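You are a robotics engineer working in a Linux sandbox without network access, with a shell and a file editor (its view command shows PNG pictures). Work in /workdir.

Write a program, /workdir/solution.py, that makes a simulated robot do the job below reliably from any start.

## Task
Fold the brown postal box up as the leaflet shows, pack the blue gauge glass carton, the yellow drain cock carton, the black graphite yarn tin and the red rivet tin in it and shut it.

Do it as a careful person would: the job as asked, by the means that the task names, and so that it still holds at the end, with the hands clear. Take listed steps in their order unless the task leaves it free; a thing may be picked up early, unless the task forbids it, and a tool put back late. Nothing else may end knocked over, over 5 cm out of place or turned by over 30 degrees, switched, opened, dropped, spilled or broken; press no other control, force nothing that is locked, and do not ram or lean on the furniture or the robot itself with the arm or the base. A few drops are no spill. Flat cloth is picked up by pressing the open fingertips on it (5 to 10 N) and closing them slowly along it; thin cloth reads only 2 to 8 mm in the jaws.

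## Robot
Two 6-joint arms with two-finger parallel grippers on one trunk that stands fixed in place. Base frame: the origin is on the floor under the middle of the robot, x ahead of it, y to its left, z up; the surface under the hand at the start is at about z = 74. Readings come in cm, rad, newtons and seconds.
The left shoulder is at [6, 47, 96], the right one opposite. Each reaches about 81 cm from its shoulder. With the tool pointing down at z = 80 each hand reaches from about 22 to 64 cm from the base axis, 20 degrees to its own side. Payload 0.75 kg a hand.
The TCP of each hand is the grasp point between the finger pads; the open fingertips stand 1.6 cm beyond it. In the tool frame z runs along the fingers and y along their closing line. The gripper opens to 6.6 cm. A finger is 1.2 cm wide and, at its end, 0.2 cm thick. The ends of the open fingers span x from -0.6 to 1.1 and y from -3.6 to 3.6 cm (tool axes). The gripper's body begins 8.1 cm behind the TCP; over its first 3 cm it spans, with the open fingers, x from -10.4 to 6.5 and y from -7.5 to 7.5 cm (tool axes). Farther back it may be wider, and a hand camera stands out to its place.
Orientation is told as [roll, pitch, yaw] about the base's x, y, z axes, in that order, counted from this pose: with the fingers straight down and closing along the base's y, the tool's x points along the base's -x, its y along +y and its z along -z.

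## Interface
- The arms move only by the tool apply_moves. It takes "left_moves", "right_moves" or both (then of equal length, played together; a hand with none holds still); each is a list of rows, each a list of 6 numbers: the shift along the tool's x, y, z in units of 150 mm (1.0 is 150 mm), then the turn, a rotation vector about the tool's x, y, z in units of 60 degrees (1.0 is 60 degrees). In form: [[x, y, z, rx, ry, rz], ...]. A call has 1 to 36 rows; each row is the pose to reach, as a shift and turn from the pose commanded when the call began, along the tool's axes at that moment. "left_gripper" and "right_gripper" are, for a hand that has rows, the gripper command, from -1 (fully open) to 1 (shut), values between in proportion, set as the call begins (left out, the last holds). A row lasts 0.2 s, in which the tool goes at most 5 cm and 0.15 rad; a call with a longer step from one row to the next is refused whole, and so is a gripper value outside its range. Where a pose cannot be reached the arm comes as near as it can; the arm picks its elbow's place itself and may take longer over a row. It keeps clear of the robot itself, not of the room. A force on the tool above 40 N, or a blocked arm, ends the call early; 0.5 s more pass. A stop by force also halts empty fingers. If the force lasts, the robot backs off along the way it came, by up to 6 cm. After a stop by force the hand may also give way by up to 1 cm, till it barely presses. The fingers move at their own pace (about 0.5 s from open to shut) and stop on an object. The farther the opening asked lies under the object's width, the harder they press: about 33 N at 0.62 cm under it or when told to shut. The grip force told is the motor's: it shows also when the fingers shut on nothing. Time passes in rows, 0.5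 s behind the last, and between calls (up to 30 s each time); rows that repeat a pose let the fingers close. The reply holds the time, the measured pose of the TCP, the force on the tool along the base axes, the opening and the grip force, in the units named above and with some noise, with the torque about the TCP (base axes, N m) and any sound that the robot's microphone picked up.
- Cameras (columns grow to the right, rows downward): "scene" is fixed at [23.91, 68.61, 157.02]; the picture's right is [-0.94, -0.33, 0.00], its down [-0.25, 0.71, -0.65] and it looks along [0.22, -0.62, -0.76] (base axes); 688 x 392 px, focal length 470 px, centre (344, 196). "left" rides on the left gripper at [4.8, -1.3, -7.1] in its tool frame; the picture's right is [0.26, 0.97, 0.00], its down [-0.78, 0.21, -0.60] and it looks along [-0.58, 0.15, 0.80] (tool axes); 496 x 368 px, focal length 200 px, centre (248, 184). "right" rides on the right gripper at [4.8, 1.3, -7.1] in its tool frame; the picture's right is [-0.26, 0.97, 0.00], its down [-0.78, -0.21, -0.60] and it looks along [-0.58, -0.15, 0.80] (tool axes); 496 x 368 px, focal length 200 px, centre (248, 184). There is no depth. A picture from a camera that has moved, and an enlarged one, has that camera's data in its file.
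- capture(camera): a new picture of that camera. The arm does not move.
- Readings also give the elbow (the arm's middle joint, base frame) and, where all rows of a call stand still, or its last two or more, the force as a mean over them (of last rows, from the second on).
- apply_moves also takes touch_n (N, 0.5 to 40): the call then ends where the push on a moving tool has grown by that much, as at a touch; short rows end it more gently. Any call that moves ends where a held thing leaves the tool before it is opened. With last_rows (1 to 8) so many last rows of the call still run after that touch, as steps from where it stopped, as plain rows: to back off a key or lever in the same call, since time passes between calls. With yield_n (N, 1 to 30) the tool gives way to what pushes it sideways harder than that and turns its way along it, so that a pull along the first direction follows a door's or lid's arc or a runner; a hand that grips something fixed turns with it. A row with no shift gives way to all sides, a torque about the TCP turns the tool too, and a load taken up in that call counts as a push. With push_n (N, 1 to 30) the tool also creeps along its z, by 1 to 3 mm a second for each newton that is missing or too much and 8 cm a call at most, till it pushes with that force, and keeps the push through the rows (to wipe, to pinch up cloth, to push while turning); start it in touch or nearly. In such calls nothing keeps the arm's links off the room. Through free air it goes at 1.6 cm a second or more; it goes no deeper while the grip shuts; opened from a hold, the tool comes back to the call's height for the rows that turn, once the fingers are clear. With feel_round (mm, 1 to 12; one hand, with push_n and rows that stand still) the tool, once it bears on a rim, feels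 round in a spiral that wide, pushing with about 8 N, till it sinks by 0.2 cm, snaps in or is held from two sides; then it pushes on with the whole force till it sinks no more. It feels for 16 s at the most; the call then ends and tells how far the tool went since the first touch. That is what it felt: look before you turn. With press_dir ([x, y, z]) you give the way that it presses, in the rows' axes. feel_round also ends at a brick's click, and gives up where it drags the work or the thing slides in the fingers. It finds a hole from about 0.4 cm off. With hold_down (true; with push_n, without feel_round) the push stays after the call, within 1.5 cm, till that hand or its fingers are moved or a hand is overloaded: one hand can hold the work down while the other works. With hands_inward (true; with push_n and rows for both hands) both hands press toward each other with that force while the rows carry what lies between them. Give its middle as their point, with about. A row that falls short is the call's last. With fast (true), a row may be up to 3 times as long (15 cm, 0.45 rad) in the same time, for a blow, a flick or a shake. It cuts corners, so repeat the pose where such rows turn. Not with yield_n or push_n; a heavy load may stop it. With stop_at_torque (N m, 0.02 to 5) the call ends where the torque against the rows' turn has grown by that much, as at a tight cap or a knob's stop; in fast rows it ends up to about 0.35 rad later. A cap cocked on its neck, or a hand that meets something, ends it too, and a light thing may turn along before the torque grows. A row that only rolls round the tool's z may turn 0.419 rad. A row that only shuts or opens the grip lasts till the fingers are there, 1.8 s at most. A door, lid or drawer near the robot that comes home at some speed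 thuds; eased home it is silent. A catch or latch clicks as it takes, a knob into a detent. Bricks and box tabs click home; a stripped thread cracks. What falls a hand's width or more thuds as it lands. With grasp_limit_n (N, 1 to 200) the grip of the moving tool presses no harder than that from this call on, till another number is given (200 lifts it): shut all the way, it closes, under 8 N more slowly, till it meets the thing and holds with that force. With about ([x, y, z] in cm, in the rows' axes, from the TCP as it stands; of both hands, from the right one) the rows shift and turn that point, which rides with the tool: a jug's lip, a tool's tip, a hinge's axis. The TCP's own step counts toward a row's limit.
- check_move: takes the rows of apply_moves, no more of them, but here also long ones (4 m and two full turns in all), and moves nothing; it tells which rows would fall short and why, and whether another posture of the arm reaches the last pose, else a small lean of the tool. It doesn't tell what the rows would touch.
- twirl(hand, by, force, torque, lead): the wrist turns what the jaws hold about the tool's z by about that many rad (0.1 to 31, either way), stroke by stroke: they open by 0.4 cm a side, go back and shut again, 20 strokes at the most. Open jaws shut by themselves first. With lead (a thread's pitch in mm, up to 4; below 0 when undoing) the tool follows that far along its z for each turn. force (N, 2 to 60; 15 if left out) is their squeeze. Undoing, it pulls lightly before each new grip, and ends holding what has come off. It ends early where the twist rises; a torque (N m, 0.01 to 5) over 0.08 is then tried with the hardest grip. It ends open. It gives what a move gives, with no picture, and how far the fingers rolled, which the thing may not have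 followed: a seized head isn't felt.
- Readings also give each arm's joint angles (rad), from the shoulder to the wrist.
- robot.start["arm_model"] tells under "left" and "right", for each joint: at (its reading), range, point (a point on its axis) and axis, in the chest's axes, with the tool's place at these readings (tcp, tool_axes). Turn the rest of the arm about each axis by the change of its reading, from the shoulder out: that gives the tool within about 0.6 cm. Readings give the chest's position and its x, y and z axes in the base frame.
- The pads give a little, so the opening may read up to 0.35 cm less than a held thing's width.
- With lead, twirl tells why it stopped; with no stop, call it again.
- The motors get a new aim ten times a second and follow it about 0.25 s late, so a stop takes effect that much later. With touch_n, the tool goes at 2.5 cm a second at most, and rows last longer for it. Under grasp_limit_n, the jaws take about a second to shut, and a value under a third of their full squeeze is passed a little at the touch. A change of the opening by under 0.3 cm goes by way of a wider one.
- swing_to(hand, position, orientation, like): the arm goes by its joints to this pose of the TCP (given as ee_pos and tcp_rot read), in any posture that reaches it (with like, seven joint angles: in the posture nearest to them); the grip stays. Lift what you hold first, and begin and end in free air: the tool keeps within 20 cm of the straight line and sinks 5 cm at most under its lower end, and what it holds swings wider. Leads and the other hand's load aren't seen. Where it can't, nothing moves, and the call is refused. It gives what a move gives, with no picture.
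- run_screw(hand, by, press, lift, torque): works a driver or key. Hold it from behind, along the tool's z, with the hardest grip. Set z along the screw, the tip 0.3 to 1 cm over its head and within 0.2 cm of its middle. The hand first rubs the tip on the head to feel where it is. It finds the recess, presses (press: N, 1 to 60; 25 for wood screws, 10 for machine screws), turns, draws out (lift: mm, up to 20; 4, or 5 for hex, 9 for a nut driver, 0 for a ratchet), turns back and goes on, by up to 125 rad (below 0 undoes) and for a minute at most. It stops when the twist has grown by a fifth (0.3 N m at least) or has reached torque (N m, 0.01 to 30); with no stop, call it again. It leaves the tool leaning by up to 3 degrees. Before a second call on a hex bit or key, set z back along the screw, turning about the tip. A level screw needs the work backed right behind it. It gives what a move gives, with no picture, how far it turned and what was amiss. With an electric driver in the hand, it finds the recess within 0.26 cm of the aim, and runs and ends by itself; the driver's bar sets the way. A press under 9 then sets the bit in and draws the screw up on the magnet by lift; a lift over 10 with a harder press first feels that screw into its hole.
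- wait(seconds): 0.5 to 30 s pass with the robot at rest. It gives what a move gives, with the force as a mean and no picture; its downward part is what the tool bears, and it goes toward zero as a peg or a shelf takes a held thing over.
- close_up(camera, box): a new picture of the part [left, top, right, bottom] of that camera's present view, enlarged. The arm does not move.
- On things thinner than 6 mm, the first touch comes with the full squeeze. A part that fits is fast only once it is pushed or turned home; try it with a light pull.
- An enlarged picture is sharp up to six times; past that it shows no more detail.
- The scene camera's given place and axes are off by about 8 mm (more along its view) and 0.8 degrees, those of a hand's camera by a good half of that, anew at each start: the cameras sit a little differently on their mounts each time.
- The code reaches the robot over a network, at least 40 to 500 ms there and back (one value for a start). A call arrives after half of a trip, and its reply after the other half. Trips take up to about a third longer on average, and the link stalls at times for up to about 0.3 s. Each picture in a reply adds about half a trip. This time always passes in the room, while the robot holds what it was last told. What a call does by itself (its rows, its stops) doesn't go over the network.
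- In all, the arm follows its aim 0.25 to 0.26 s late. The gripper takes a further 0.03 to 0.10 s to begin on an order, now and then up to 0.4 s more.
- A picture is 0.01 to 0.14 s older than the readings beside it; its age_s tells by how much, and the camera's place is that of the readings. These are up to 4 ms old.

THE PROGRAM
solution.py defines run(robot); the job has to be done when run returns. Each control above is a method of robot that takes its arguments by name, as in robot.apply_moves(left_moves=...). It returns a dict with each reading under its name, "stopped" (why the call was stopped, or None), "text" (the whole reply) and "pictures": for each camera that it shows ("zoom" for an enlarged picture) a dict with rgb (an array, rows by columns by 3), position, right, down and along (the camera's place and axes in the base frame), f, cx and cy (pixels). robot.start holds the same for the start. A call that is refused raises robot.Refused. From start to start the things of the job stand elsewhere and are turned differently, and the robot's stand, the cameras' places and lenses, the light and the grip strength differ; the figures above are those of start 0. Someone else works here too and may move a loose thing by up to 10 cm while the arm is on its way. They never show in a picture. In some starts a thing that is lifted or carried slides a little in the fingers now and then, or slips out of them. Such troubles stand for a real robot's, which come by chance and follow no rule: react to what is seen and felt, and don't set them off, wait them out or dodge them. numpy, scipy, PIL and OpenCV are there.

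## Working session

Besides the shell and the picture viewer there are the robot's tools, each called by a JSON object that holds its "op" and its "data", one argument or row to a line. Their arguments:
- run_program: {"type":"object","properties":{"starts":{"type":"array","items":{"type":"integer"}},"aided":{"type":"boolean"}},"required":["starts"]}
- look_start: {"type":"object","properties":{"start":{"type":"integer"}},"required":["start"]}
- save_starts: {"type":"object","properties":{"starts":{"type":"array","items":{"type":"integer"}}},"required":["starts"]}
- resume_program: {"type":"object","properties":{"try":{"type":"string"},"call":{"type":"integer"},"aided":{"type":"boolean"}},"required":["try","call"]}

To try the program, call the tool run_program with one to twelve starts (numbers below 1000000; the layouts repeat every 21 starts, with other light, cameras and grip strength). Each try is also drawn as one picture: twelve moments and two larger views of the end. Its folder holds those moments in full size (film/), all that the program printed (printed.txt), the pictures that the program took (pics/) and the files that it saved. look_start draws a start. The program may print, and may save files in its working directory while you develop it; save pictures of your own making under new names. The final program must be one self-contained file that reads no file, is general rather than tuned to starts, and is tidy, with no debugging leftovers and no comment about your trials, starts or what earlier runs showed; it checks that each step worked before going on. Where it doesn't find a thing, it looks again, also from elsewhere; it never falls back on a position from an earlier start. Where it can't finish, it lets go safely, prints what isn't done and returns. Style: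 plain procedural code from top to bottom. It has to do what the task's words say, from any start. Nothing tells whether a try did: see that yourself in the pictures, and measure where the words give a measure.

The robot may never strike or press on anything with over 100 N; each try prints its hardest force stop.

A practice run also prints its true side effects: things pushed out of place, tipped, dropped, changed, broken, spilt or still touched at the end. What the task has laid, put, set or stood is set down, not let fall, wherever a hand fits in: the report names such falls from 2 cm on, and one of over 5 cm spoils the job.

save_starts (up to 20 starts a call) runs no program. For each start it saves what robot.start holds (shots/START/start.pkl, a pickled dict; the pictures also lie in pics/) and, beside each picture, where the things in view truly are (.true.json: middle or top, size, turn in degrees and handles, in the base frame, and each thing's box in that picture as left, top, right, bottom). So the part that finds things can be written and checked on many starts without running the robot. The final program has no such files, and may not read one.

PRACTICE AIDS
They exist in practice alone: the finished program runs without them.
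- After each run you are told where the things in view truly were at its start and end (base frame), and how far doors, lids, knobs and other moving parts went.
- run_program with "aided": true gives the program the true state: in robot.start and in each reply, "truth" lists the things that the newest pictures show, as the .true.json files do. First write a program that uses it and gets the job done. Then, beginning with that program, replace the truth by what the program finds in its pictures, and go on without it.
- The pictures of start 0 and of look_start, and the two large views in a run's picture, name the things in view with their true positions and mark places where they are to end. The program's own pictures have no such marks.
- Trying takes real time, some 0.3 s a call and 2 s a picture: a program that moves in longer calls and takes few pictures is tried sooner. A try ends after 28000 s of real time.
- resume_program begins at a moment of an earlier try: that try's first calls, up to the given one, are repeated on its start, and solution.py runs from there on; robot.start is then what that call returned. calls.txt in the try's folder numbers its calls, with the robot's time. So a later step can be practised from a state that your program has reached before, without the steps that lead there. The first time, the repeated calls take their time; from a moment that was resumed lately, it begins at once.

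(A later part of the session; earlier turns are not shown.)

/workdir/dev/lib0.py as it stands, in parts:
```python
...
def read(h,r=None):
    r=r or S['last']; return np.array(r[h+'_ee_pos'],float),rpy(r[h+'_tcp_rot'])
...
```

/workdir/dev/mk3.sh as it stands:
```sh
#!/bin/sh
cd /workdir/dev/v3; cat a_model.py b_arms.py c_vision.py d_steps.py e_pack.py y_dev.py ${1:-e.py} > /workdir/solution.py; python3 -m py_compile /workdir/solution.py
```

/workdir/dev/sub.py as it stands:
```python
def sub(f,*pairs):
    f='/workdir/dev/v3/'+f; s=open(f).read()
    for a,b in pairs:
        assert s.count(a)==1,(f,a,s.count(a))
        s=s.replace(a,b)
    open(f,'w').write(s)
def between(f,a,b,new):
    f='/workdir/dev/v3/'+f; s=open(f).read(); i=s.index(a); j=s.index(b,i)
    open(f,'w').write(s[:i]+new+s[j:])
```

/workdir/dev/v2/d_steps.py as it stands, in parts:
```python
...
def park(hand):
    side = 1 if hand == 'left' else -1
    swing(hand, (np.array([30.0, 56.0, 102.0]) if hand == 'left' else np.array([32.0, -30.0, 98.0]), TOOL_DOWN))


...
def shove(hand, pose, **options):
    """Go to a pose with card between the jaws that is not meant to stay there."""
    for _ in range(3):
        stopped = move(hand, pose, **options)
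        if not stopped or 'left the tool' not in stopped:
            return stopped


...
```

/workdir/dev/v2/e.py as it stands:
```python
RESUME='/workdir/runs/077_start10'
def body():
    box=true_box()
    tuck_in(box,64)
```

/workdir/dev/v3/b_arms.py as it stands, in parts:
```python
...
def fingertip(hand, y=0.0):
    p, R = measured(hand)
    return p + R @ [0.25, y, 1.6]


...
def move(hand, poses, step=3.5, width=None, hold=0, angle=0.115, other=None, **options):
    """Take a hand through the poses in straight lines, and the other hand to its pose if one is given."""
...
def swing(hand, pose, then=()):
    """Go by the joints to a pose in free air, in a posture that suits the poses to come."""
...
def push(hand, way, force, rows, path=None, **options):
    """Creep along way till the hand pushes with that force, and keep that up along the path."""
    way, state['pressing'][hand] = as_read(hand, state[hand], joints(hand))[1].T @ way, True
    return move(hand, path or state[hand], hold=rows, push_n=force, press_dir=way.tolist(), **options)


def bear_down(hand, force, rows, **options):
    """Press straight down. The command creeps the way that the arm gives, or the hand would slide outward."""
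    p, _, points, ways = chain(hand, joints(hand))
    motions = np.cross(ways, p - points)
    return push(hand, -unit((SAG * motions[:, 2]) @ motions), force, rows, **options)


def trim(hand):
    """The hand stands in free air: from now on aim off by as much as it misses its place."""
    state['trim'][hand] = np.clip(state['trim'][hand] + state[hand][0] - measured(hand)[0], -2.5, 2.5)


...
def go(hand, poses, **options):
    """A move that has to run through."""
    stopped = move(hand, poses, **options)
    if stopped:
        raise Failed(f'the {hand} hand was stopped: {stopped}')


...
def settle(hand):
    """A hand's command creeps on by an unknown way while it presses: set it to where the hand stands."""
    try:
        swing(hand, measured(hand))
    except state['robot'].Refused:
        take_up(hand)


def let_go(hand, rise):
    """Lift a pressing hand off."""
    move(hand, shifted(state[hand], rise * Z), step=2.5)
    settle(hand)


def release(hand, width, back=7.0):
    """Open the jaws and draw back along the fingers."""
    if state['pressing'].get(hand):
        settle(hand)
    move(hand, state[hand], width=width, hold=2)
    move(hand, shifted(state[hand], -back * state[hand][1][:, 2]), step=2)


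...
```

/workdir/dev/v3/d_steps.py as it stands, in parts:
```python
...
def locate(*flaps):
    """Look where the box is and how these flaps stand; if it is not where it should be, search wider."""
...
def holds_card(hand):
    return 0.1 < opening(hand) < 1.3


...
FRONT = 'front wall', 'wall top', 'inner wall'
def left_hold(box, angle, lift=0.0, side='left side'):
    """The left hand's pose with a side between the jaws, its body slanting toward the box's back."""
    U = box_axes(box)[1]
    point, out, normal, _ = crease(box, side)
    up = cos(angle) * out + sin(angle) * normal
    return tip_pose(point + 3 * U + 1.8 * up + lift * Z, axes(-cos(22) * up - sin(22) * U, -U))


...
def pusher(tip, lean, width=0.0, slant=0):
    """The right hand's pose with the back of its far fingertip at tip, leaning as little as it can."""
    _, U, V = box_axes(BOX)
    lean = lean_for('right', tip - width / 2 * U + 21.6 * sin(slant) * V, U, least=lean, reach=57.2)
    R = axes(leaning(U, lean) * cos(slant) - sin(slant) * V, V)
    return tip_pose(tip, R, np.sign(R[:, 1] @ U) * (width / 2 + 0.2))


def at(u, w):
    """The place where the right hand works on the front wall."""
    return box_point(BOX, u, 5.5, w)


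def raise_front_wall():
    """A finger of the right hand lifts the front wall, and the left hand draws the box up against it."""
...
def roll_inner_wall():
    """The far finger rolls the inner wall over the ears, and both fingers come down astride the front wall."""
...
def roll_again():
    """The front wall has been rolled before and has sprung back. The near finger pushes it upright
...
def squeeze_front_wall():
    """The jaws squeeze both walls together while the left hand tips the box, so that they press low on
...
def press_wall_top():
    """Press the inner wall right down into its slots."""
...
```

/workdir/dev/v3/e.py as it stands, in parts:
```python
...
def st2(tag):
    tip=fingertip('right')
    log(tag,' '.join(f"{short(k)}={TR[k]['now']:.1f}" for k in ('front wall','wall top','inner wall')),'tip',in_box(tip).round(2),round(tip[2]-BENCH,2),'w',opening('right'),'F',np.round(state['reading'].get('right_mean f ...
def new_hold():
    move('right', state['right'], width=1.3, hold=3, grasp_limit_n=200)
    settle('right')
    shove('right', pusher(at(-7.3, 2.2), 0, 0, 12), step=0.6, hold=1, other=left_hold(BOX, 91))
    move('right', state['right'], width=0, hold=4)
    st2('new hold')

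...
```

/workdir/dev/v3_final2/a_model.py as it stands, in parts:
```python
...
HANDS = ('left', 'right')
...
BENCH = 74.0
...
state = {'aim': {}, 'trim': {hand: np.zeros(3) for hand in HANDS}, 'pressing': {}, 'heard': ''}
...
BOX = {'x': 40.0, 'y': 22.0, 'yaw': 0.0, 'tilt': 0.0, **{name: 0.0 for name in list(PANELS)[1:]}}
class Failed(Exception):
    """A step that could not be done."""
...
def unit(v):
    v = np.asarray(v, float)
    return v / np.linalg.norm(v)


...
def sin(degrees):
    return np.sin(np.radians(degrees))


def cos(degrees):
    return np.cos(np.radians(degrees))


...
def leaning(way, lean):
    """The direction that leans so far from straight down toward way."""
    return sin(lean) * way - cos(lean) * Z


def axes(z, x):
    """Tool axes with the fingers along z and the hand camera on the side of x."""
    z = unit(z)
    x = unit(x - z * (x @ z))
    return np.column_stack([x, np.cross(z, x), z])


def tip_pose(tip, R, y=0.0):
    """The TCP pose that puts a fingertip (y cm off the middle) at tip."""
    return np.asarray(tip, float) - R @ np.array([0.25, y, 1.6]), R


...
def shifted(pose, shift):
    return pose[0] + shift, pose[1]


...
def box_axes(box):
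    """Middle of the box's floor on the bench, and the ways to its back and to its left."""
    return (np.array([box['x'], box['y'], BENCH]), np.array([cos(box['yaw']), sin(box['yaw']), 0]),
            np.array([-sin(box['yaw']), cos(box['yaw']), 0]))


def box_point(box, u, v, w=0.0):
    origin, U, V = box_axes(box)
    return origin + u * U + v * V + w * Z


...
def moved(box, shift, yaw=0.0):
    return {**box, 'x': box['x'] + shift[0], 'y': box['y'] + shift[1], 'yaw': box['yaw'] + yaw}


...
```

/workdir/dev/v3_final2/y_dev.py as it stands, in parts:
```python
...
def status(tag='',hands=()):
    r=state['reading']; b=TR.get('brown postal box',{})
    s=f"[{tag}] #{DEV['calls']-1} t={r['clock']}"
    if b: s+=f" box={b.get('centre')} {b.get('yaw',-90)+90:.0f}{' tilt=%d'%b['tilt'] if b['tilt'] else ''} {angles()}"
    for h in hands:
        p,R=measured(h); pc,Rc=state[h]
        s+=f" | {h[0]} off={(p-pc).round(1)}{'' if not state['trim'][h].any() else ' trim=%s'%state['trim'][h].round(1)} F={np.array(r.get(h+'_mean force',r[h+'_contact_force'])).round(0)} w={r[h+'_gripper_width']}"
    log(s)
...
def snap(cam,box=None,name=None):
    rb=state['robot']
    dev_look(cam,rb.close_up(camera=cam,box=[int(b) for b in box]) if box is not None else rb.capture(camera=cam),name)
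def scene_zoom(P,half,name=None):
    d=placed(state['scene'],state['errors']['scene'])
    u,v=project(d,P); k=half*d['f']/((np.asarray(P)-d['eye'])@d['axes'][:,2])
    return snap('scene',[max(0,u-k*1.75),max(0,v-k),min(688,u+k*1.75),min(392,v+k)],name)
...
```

View /tmp/m.png

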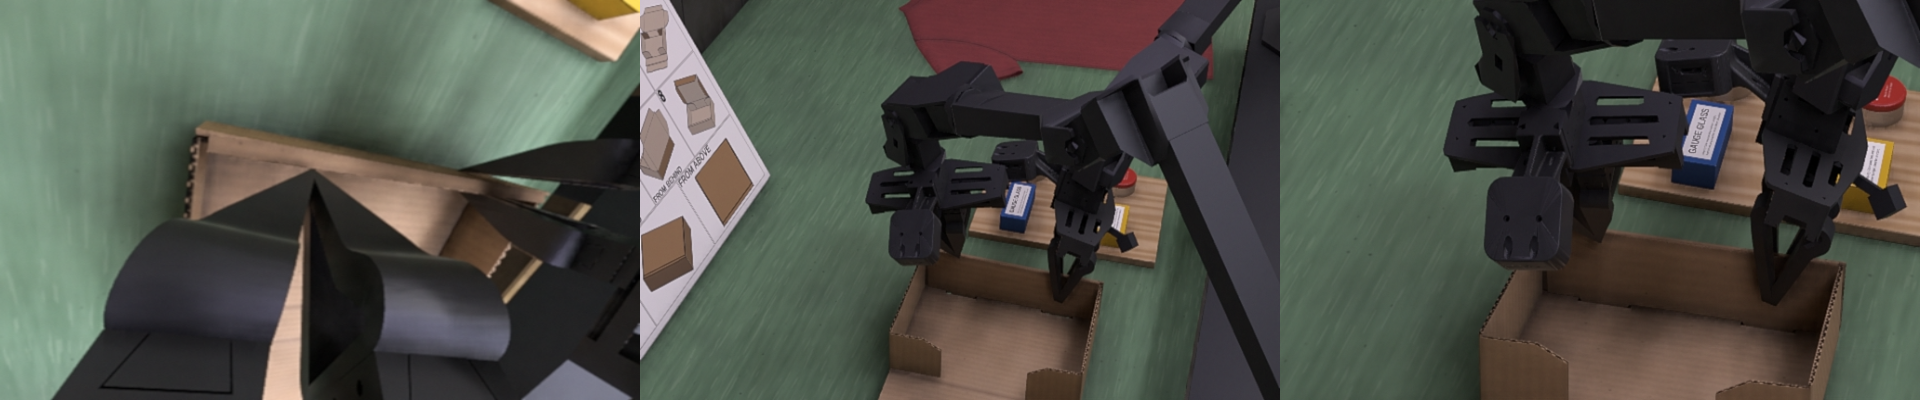

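```bash
cd /workdir; python3 - <<'EOF'
s=open('/workdir/dev/v3/e.py').read().split('def body')[0]
s+='''
def body(robot):
    _,U,V=box_axes(BOX); state['heard']=''
    new_hold()
    push('right', unit(-Z - 0.2 * U), 8, 6, width=0, grasp_limit_n=13, hold_down=True); st2('light')
    release('left', 2.5); st2('left off')
    tip = box_point(BOX, -6.85, -6, 5.2)
    pose = tip_pose(tip, axes(leaning(U, -10)*cos(12)+sin(12)*V, -U))
    swing('left', shifted(pose, 7 * Z+5*U))
    go('left', shifted(pose, 1.5 * Z), step=1.5, width=0, hold=1)
    trim('left')
    go('left', shifted(pose, 0.2 * Z), hold=1)
    st2('above'); status('above',HANDS)
    for f in (18,22,26,30):
        bear_down('left', f, 7)
        st2('pressed'); status('pressed',HANDS)
        if 'click' in state['heard']: break
    scene_zoom(tip+3*Z,12,'b_scene2')
    let_go('left', 10)
    st2('off')
    release('right', 2.5, 10)
    snap('scene'); st2('end')
'''
open('/workdir/dev/v3/e.py','w').write(s)
EOF
sh dev/mk3.sh
```

```text
(no output)
```

{"op": "resume_program", "data": {
  "try": "121_start11",
  "call": 230,
  "aided": true
}}

```text
start 11: the program ran to its end; ended at 486 s after 19 calls; force stops 0; side effects: none; picture: runs/130_start11/film.png
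truly, at the start (base frame, cm): brown postal box middle [34.5, 17.5, 74.1], turned -56.0 degrees; blue gauge glass carton middle [42.0, -7.9, 76.0], turned -88.0 degrees; brown postal box inside top [34.7, 17.5, 74.3], turned -56.0 degrees; yellow drain cock carton middle [30.3, -8.0, 76.0], turned -88.0 degrees; black graphite yarn tin middle [42.4, -17.1, 75.9], turned -88.0 degrees; red rivet tin middle [30.7, -17.2, 75.9], turned -88.0 degrees; brown postal box front wall middle [26.2, 11.8, 74.1], turned to -0.0 degrees (shut 90.0, open 0.0); brown postal box right side middle [41.5, 7.0, 74.1], turned to 0.0 degrees (shut 90.0, open 0.0); brown postal box wall top middle [23.9, 10.3, 74.1], turned to -0.0 degrees (shut 90.0, open 0.0); brown postal box right front ear middle [33.1, 1.3, 74.1], turned to -0.0 degrees (shut 90.0, open 0.0); brown postal box inner wall middle [21.7, 8.8, 74.1], turned to -0.0 degrees (shut 90.0, open 0.0); brown postal box back wall middle [42.9, 23.1, 74.1], turned to -0.0 degrees (shut 90.0, open 0.0); brown postal box right back ear middle [49.8, 12.7, 74.1], turned to 0.0 degrees (shut 90.0, open 0.0); brown postal box left side middle [27.5, 27.9, 74.1], turned to 0.0 degrees (shut 90.0, open 0.0); brown postal box left front ear middle [19.0, 22.1, 74.1], turned to -0.0 degrees (shut 90.0, open 0.0); order board middle [36.0, -11.9, 74.5], turned -88.0 degrees
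truly, at the end (base frame, cm): brown postal box middle [39.0, 16.3, 74.2], turned 3.0 degrees; blue gauge glass carton middle [42.0, -7.9, 76.0], turned -88.0 degrees; brown postal box inside top [39.0, 16.4, 74.3], turned 3.0 degrees; yellow drain cock carton middle [30.3, -8.0, 76.0], turned -88.0 degrees; black graphite yarn tin middle [42.4, -17.1, 75.9], turned -88.0 degrees; red rivet tin middle [30.7, -17.2, 75.9], turned -88.0 degrees; brown postal box left front ear middle [32.3, 8.5, 76.5], turned to 89.6 degrees (shut 90.0, open 0.0); brown postal box wall top middle [39.4, 8.9, 79.0], turned to 79.8 degrees (shut 90.0, open 0.0); brown postal box right front ear middle [46.7, 9.3, 76.6], turned to 89.6 degrees (shut 90.0, open 0.0); brown postal box inner wall middle [39.4, 9.3, 76.7], turned to 99.2 degrees (shut 90.0, open 0.0); brown postal box front wall middle [39.5, 8.6, 76.6], turned to 89.5 degrees (shut 90.0, open 0.0); brown postal box right side middle [49.2, 16.8, 76.6], turned to 88.8 degrees (shut 90.0, open 0.0); brown postal box left side middle [29.0, 15.7, 76.6], turned to 90.9 degrees (shut 90.0, open 0.0); brown postal box right back ear middle [46.1, 23.9, 76.6], turned to 90.7 degrees (shut 90.0, open 0.0); brown postal box left back ear middle [31.2, 23.2, 76.5], turned to 88.1 degrees (shut 90.0, open 0.0); brown postal box back wall middle [38.5, 26.3, 74.2], turned to -0.5 degrees (shut 90.0, open 0.0)
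truly, parts that move: brown postal box front wall turns from 90 (shut) to 0 (open) degrees: -0 at the start, -0 to 90 on the way, 89.5 at the end; brown postal box right side turns from 90 (shut) to 0 (open) degrees: 0 at the start, 0 to 88.8 on the way, 88.8 at the end; brown postal box wall top turns from 90 (shut) to 0 (open) degrees: -0 at the start, -0 to 80.9 on the way, 79.8 at the end; brown postal box right front ear turns from 90 (shut) to 0 (open) degrees: -0 at the start, -0 to 89.6 on the way, 89.6 at the end; brown postal box inner wall turns from 90 (shut) to 0 (open) degrees: -0 at the start, -0 to 110.9 on the way, 99.2 at the end; brown postal box back wall turns from 90 (shut) to 0 (open) degrees: -0 at the start, -2.2 to 0.3 on the way, -0.5 at the end; brown postal box right back ear turns from 90 (shut) to 0 (open) degrees: 0 at the start, 0 to 90.8 on the way, 90.7 at the end; brown postal box left side turns from 90 (shut) to 0 (open) degrees: 0 at the start, 0 to 91.6 on the way, 90.9 at the end
```

```bash
cd /workdir; cat runs/130_start11/log.txt | sed 's/ls=.*fw=/fw=/' | cut -c1-240
```

```text
resumed 458.1 458.1
new hold fw=90.0 wt=69.5 iw=110.5 tip [-7.42  5.84] 2.14 w 0.95 F [  7.  20. -10.]  [38.3, 15.6, 74.3] 1
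light fw=90.0 wt=69.2 iw=110.4 tip [-7.31  5.6 ] 2.01 w 1.01 F [ 4. 14.  0.]  [38.4, 15.7, 74.1] 0
left off fw=89.9 wt=70.6 iw=109.5 tip [-6.87  5.06] 1.95 w 0.95 F [ 1.  5. 11.]  [39.0, 16.3, 74.6] 3
above fw=89.9 wt=71.6 iw=108.5 tip [-6.84  4.99] 1.94 w 0.94 F [ 1.  4. 12.]  [39.1, 16.4, 74.7] 4
[above] #240 t=475.9 box=[39.1, 16.4, 74.7] 93 tilt=4 fw=90 wt=72 iw=108 bw=-2 | l off=[ 0.1 -0.   0.3] trim=[-0.1  0.   0.2] F=[ 4. -2.  4.] w=0.0 | r off=[ 0.4  0.6 -0.3] F=[ 1.  4. 12.] w=0.94
  text ['heard: click, click']
pressed fw=89.6 wt=80.8 iw=99.7 tip [-6.97  4.97] 1.83 w 0.88 F [-3. -7. 10.] heard: click, click [39.1, 16.3, 75.3] 9
[pressed] #241 t=478.3 box=[39.1, 16.3, 75.3] 93 tilt=9 fw=90 wt=81 iw=100 bw=-2 | l off=[ 0.1 -0.3 -0.1] trim=[-0.1  0.   0.2] F=[ 9. -6. 15.] w=0.0 | r off=[ 0.5  0.5 -0.4] F=[-3. -7. 10.] w=0.88
  !! short left [-0.98  0.76 -2.53] 0deg goal [44.74  9.67 90.9 ] #243
off fw=89.6 wt=80.9 iw=99.5 tip [-6.89  5.  ] 1.85 w 0.89 F [ -5. -10.  10.] heard: click, click [39.1, 16.4, 75.1] 7
end fw=89.5 wt=79.8 iw=99.2 tip [-8.71  7.22] 11.28 w 2.48 F [ 8. 18. -4.] heard: click, click [39.0, 16.3, 74.2] 0
end 485.8 real=28
```

```bash
cd /workdir; grep -n "^def moved" -A5 dev/v3/a_model.py; python3 - <<'EOF'
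exec(open('/workdir/dev/sub.py').read())
between('d_steps.py','def seat_inner_wall(','# ---------------------------------------------------------------- back wall, wings','''def press_wall_top(force=20, v=0, lean=6, slant=0):
    """The left fingertips press the inner wall down into its slots."""
    _, U, V = box_axes(BOX)
    pose = tip_pose(box_point(BOX, -6.85, v, 5.2), axes(leaning(U, -lean) * cos(slant) + sin(slant) * V, -U))
    swing('left', shifted(pose, 7 * Z + 3 * U))
    go('left', shifted(pose, 1.5 * Z), step=1.5, width=0, hold=1)
    trim('left')
    go('left', shifted(pose, 0.2 * Z), hold=1)
    bear_down('left', force, 9)
    status('pressed', HANDS)  #DEV
    let_go('left', 12)


def seat_inner_wall():
    """The jaws drag the inner wall down till its tabs click into the floor. If they are too stiff for that,
    the jaws take a new hold and keep them over their slots, while the left hand presses on the wall."""
    U = box_axes(BOX)[1]
    for squeeze in (15, 13, 11, 9):
        push('right', unit(-Z - 0.35 * U), 13, 6, width=0, grasp_limit_n=squeeze)
        status(f"seated {fingertip('right')[2] - BENCH:.2f}", HANDS)  #DEV
        if 'click' in state['heard']:
            return
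    move('right', state['right'], width=1.3, hold=3, grasp_limit_n=200)
    settle('right')
    shove('right', pusher(at(-7.3, 2.2), 0, 0, 12), step=0.6, hold=1, other=left_hold(BOX, 91))
    move('right', state['right'], width=0, hold=4)
    push('right', unit(-Z - 0.2 * U), 8, 6, width=0, grasp_limit_n=13, hold_down=True)
    status('new hold', HANDS)  #DEV
    before = fingertip('right')
    release('left', 2.5, 12)
    BOX.update(moved(BOX, fingertip('right') - before))
    for force in (20, 25, 30):
        press_wall_top(force, -7, 13, 12)
        if 'click' in state['heard']:
            park('left')
            return
    raise Failed('the tabs do not click home')


def fold_front_wall():
    """Raise the front wall, roll the inner wall over the ears, and press it down till it clicks."""
    if BOX['inner wall'] < 30:
        raise_front_wall()
        roll_inner_wall()
    else:
        roll_again()
    BOX.update(zip(FRONT, (52.0, 51.0, 62.0)))  # as it springs back if it is let go too soon
    state['heard'] = ''
    squeeze_front_wall()
    seat_inner_wall()
    BOX.update(zip(FRONT, (90.0, 80.0, 100.0)))
    BOX.update({'left side': 89.0, 'right side': 89.0, 'left front ear': 90.0, 'right front ear': 90.0})
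    move('right', state['right'], width=2.5, hold=3, grasp_limit_n=200)
    let_go('right', 10)
    if holds_card('left'):
        move('left', left_hold(BOX, 90), hold=1)
        release('left', 2.2)
    park('right')


''')
open('/workdir/dev/v3/e.py','w').write('''RESUME='/workdir/runs/121_start11'
def body(robot):
    state['heard']=''
    seat_inner_wall()
    BOX.update(zip(FRONT, (90.0, 80.0, 100.0)))
    BOX.update({'left side': 89.0, 'right side': 89.0, 'left front ear': 90.0, 'right front ear': 90.0})
    move('right', state['right'], width=2.5, hold=3, grasp_limit_n=200)
    let_go('right', 10)
    if holds_card('left'):
        move('left', left_hold(BOX, 90), hold=1)
        release('left', 2.2)
    park('right')
    locate('front wall','left side','right side')
    status('end')
''')
EOF
sh dev/mk3.sh
```

```text
169:def moved(box, shift, yaw=0.0):
170-    return {**box, 'x': box['x'] + shift[0], 'y': box['y'] + shift[1], 'yaw': box['yaw'] + yaw}
171-
172-
173-def panel_frames(box):
174-    """For each panel (R, t): the point (u, v, 0) of the flat blank lies at R (u, v, 0) + t."""
```

{"op": "resume_program", "data": {
  "try": "121_start11",
  "call": 230,
  "aided": true
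}}

```text
start 11: the program ran to its end; ended at 513 s after 33 calls; force stops 0; side effects: none; picture: runs/131_start11/film.png
truly, at the start (base frame, cm): brown postal box middle [34.5, 17.5, 74.1], turned -56.0 degrees; blue gauge glass carton middle [42.0, -7.9, 76.0], turned -88.0 degrees; brown postal box inside top [34.7, 17.5, 74.3], turned -56.0 degrees; yellow drain cock carton middle [30.3, -8.0, 76.0], turned -88.0 degrees; black graphite yarn tin middle [42.4, -17.1, 75.9], turned -88.0 degrees; red rivet tin middle [30.7, -17.2, 75.9], turned -88.0 degrees; brown postal box front wall middle [26.2, 11.8, 74.1], turned to -0.0 degrees (shut 90.0, open 0.0); brown postal box right side middle [41.5, 7.0, 74.1], turned to 0.0 degrees (shut 90.0, open 0.0); brown postal box wall top middle [23.9, 10.3, 74.1], turned to -0.0 degrees (shut 90.0, open 0.0); brown postal box right front ear middle [33.1, 1.3, 74.1], turned to -0.0 degrees (shut 90.0, open 0.0); brown postal box inner wall middle [21.7, 8.8, 74.1], turned to -0.0 degrees (shut 90.0, open 0.0); brown postal box back wall middle [42.9, 23.1, 74.1], turned to -0.0 degrees (shut 90.0, open 0.0); brown postal box right back ear middle [49.8, 12.7, 74.1], turned to 0.0 degrees (shut 90.0, open 0.0); brown postal box left side middle [27.5, 27.9, 74.1], turned to 0.0 degrees (shut 90.0, open 0.0); brown postal box left front ear middle [19.0, 22.1, 74.1], turned to -0.0 degrees (shut 90.0, open 0.0); order board middle [36.0, -11.9, 74.5], turned -88.0 degrees
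truly, at the end (base frame, cm): brown postal box middle [38.8, 15.2, 74.2], turned 3.0 degrees; blue gauge glass carton middle [42.0, -7.9, 76.0], turned -88.0 degrees; brown postal box inside top [38.8, 15.4, 74.3], turned 3.0 degrees; yellow drain cock carton middle [30.3, -8.0, 76.0], turned -88.0 degrees; black graphite yarn tin middle [42.4, -17.1, 75.9], turned -88.0 degrees; red rivet tin middle [30.7, -17.2, 75.9], turned -88.0 degrees; order board middle [36.0, -11.9, 74.5], turned -88.0 degrees; brown postal box left side middle [28.7, 14.7, 76.6], turned to 90.5 degrees (shut 90.0, open 0.0); brown postal box left back ear middle [31.1, 22.2, 76.5], turned to 89.0 degrees (shut 90.0, open 0.0); brown postal box wall top middle [39.2, 7.8, 79.0], turned to 87.9 degrees (shut 90.0, open 0.0); brown postal box inner wall middle [39.2, 8.2, 76.6], turned to 91.3 degrees (shut 90.0, open 0.0); brown postal box front wall middle [39.2, 7.5, 76.6], turned to 89.4 degrees (shut 90.0, open 0.0); brown postal box back wall middle [38.3, 25.2, 74.2], turned to 0.0 degrees (shut 90.0, open 0.0); brown postal box left lid wing middle [26.3, 34.5, 74.2], turned to 0.2 degrees (shut 90.0, open 0.0); brown postal box right back ear middle [46.0, 22.8, 76.6], turned to 90.7 degrees (shut 90.0, open 0.0); brown postal box right front ear middle [46.5, 8.2, 76.6], turned to 89.6 degrees (shut 90.0, open 0.0)
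truly, parts that move: brown postal box front wall turns from 90 (shut) to 0 (open) degrees: -0 at the start, -0 to 90.4 on the way, 89.4 at the end; brown postal box right side turns from 90 (shut) to 0 (open) degrees: 0 at the start, 0 to 89.1 on the way, 89.1 at the end; brown postal box wall top turns from 90 (shut) to 0 (open) degrees: -0 at the start, -0 to 89.3 on the way, 87.9 at the end; brown postal box right front ear turns from 90 (shut) to 0 (open) degrees: -0 at the start, -0 to 89.6 on the way, 89.6 at the end; brown postal box inner wall turns from 90 (shut) to 0 (open) degrees: -0 at the start, -0 to 110.9 on the way, 91.3 at the end; brown postal box back wall turns from 90 (shut) to 0 (open) degrees: -0 at the start, -2.2 to 0.2 on the way, 0 at the end; brown postal box right back ear turns from 90 (shut) to 0 (open) degrees: 0 at the start, 0 to 90.8 on the way, 90.7 at the end; brown postal box left side turns from 90 (shut) to 0 (open) degrees: 0 at the start, 0 to 90.9 on the way, 90.5 at the end
```

```bash
cd /workdir; cat runs/131_start11/log.txt | sed 's/ls=[0-9]* .*fw=/fw=/' | cut -c1-240
```

```text
resumed 458.1 458.1
[seated 0.98] #231 t=460.3 box=[38.3, 16.3, 75.3] 94 tilt=9 fw=90 wt=70 iw=110 | l off=[-0.5  1.1 -1.1] F=[ 5. -2. -3.] w=0.18 | r off=[-0.3  0.5 -0. ] trim=[-0.4  0.1 -0.2] F=[ 0.  3. 13.] w=0.85
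[seated 0.97] #232 t=462.4 box=[38.3, 16.3, 75.3] 94 tilt=9 fw=90 wt=70 iw=110 | l off=[-0.4  1.1 -1.1] F=[ 5. -2. -3.] w=0.18 | r off=[-0.3  0.5 -0. ] trim=[-0.4  0.1 -0.2] F=[-1. -2. 16.] w=0.85
[seated 0.97] #233 t=464.7 box=[38.3, 16.3, 75.3] 94 tilt=9 fw=90 wt=70 iw=110 | l off=[-0.5  1.1 -1.1] F=[ 4. -1. -4.] w=0.18 | r off=[-0.3  0.6 -0. ] trim=[-0.4  0.1 -0.2] F=[-2. -4. 16.] w=0.85
[seated 0.97] #234 t=466.9 box=[38.3, 16.3, 75.3] 94 tilt=9 fw=90 wt=70 iw=110 | l off=[-0.5  1.1 -1.1] F=[ 4. -1. -4.] w=0.18 | r off=[-0.3  0.6 -0. ] trim=[-0.4  0.1 -0.2] F=[-2. -4. 16.] w=0.85
[new hold] #238 t=475.1 box=[38.2, 15.5, 74.1] 93 fw=90 wt=69 iw=111 | l off=[-0.4  0.  -0.1] F=[-3.  2. 21.] w=0.18 | r off=[-0.3 -0.  -0.7] F=[ 4. 15.  3.] w=1.01
[pressed] #245 t=488.3 box=[38.8, 15.9, 74.4] 93 tilt=2 fw=90 wt=72 iw=108 bw=-2 | l off=[-1.4  1.1 -4.8] trim=[-0.1 -0.   0.3] F=[ 3. -2.  5.] w=0.0 | r off=[ 0.3  0.3 -0.8] F=[-2. -2. 11.] w=0.99
  !! short left [-2.15  1.48 -5.71] 0deg goal [46.2  10.12 92.87] #246
  text ['heard: click, click']
[pressed] #251 t=497.9 box=[39.0, 15.9, 75.4] 92 tilt=9 fw=90 wt=88 iw=92 bw=-2 | l off=[ 0.  -0.5 -0.6] trim=[0. 0. 0.] F=[ 9. -6. 19.] w=0.0 | r off=[ 0.4  0.2 -1. ] F=[-1.  1. 11.] w=0.87
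  !! short left [-1.42  0.74 -3.9 ] 0deg goal [46.2  10.12 92.87] #252
  !! short right [ 0.55 -0.33 -1.89] 2deg goal [32.93  7.65 77.78] #255
  !! short right [ 0.21 -1.19 -3.96] 1deg goal [32.93  7.65 87.78] #256
   seen#44 38.2 15.2 93.1 302/0 err=-0.6,-0.0,0.2 fw=88/89 ls=89/90 rs=89/89
[end] #262 t=512.0 box=[38.8, 15.2, 74.2] 93 fw=89 wt=88 iw=91
end 512.0 real=51
```

```bash
cd /workdir; python3 - <<'EOF'
exec(open('/workdir/dev/sub.py').read())
sub('d_steps.py',("def press_wall_top(force=20, v=0, lean=6, slant=0):","def press_wall_top(u=-6.85, v=0, lean=6, slant=0):"),
("box_point(BOX, -6.85, v, 5.2), axes(leaning(U, -lean)","box_point(BOX, u, v, 5.2), axes(leaning(U, -lean)"),
("bear_down('left', force, 9)","bear_down('left', 21, 9)"),
("""    for force in (20, 25, 30):
        press_wall_top(force, -7, 13, 12)
""","""    for u in (-7.2, -6.9, -7.5, -7.2):
        press_wall_top(u, -7, 13, 12)
"""))
EOF
: > dev/v3/e.py; sh dev/mk3.sh; grep -h " lid [0-9]" runs/121_*/log.txt | head -12
```

```text
   lid 61.5 64.0 61.89999999999998
   lid 68.5 64.0 67.30000000000001
   lid 64.5 64.0 42.099999999999994
   lid 65.5 62.0 42.19999999999999
   lid 65.5 62.0 42.19999999999999
   lid 65.0 62.0 42.30000000000001
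   lid 66.0 62.0 65.30000000000001
   lid 63.0 64.0 63.599999999999994
```

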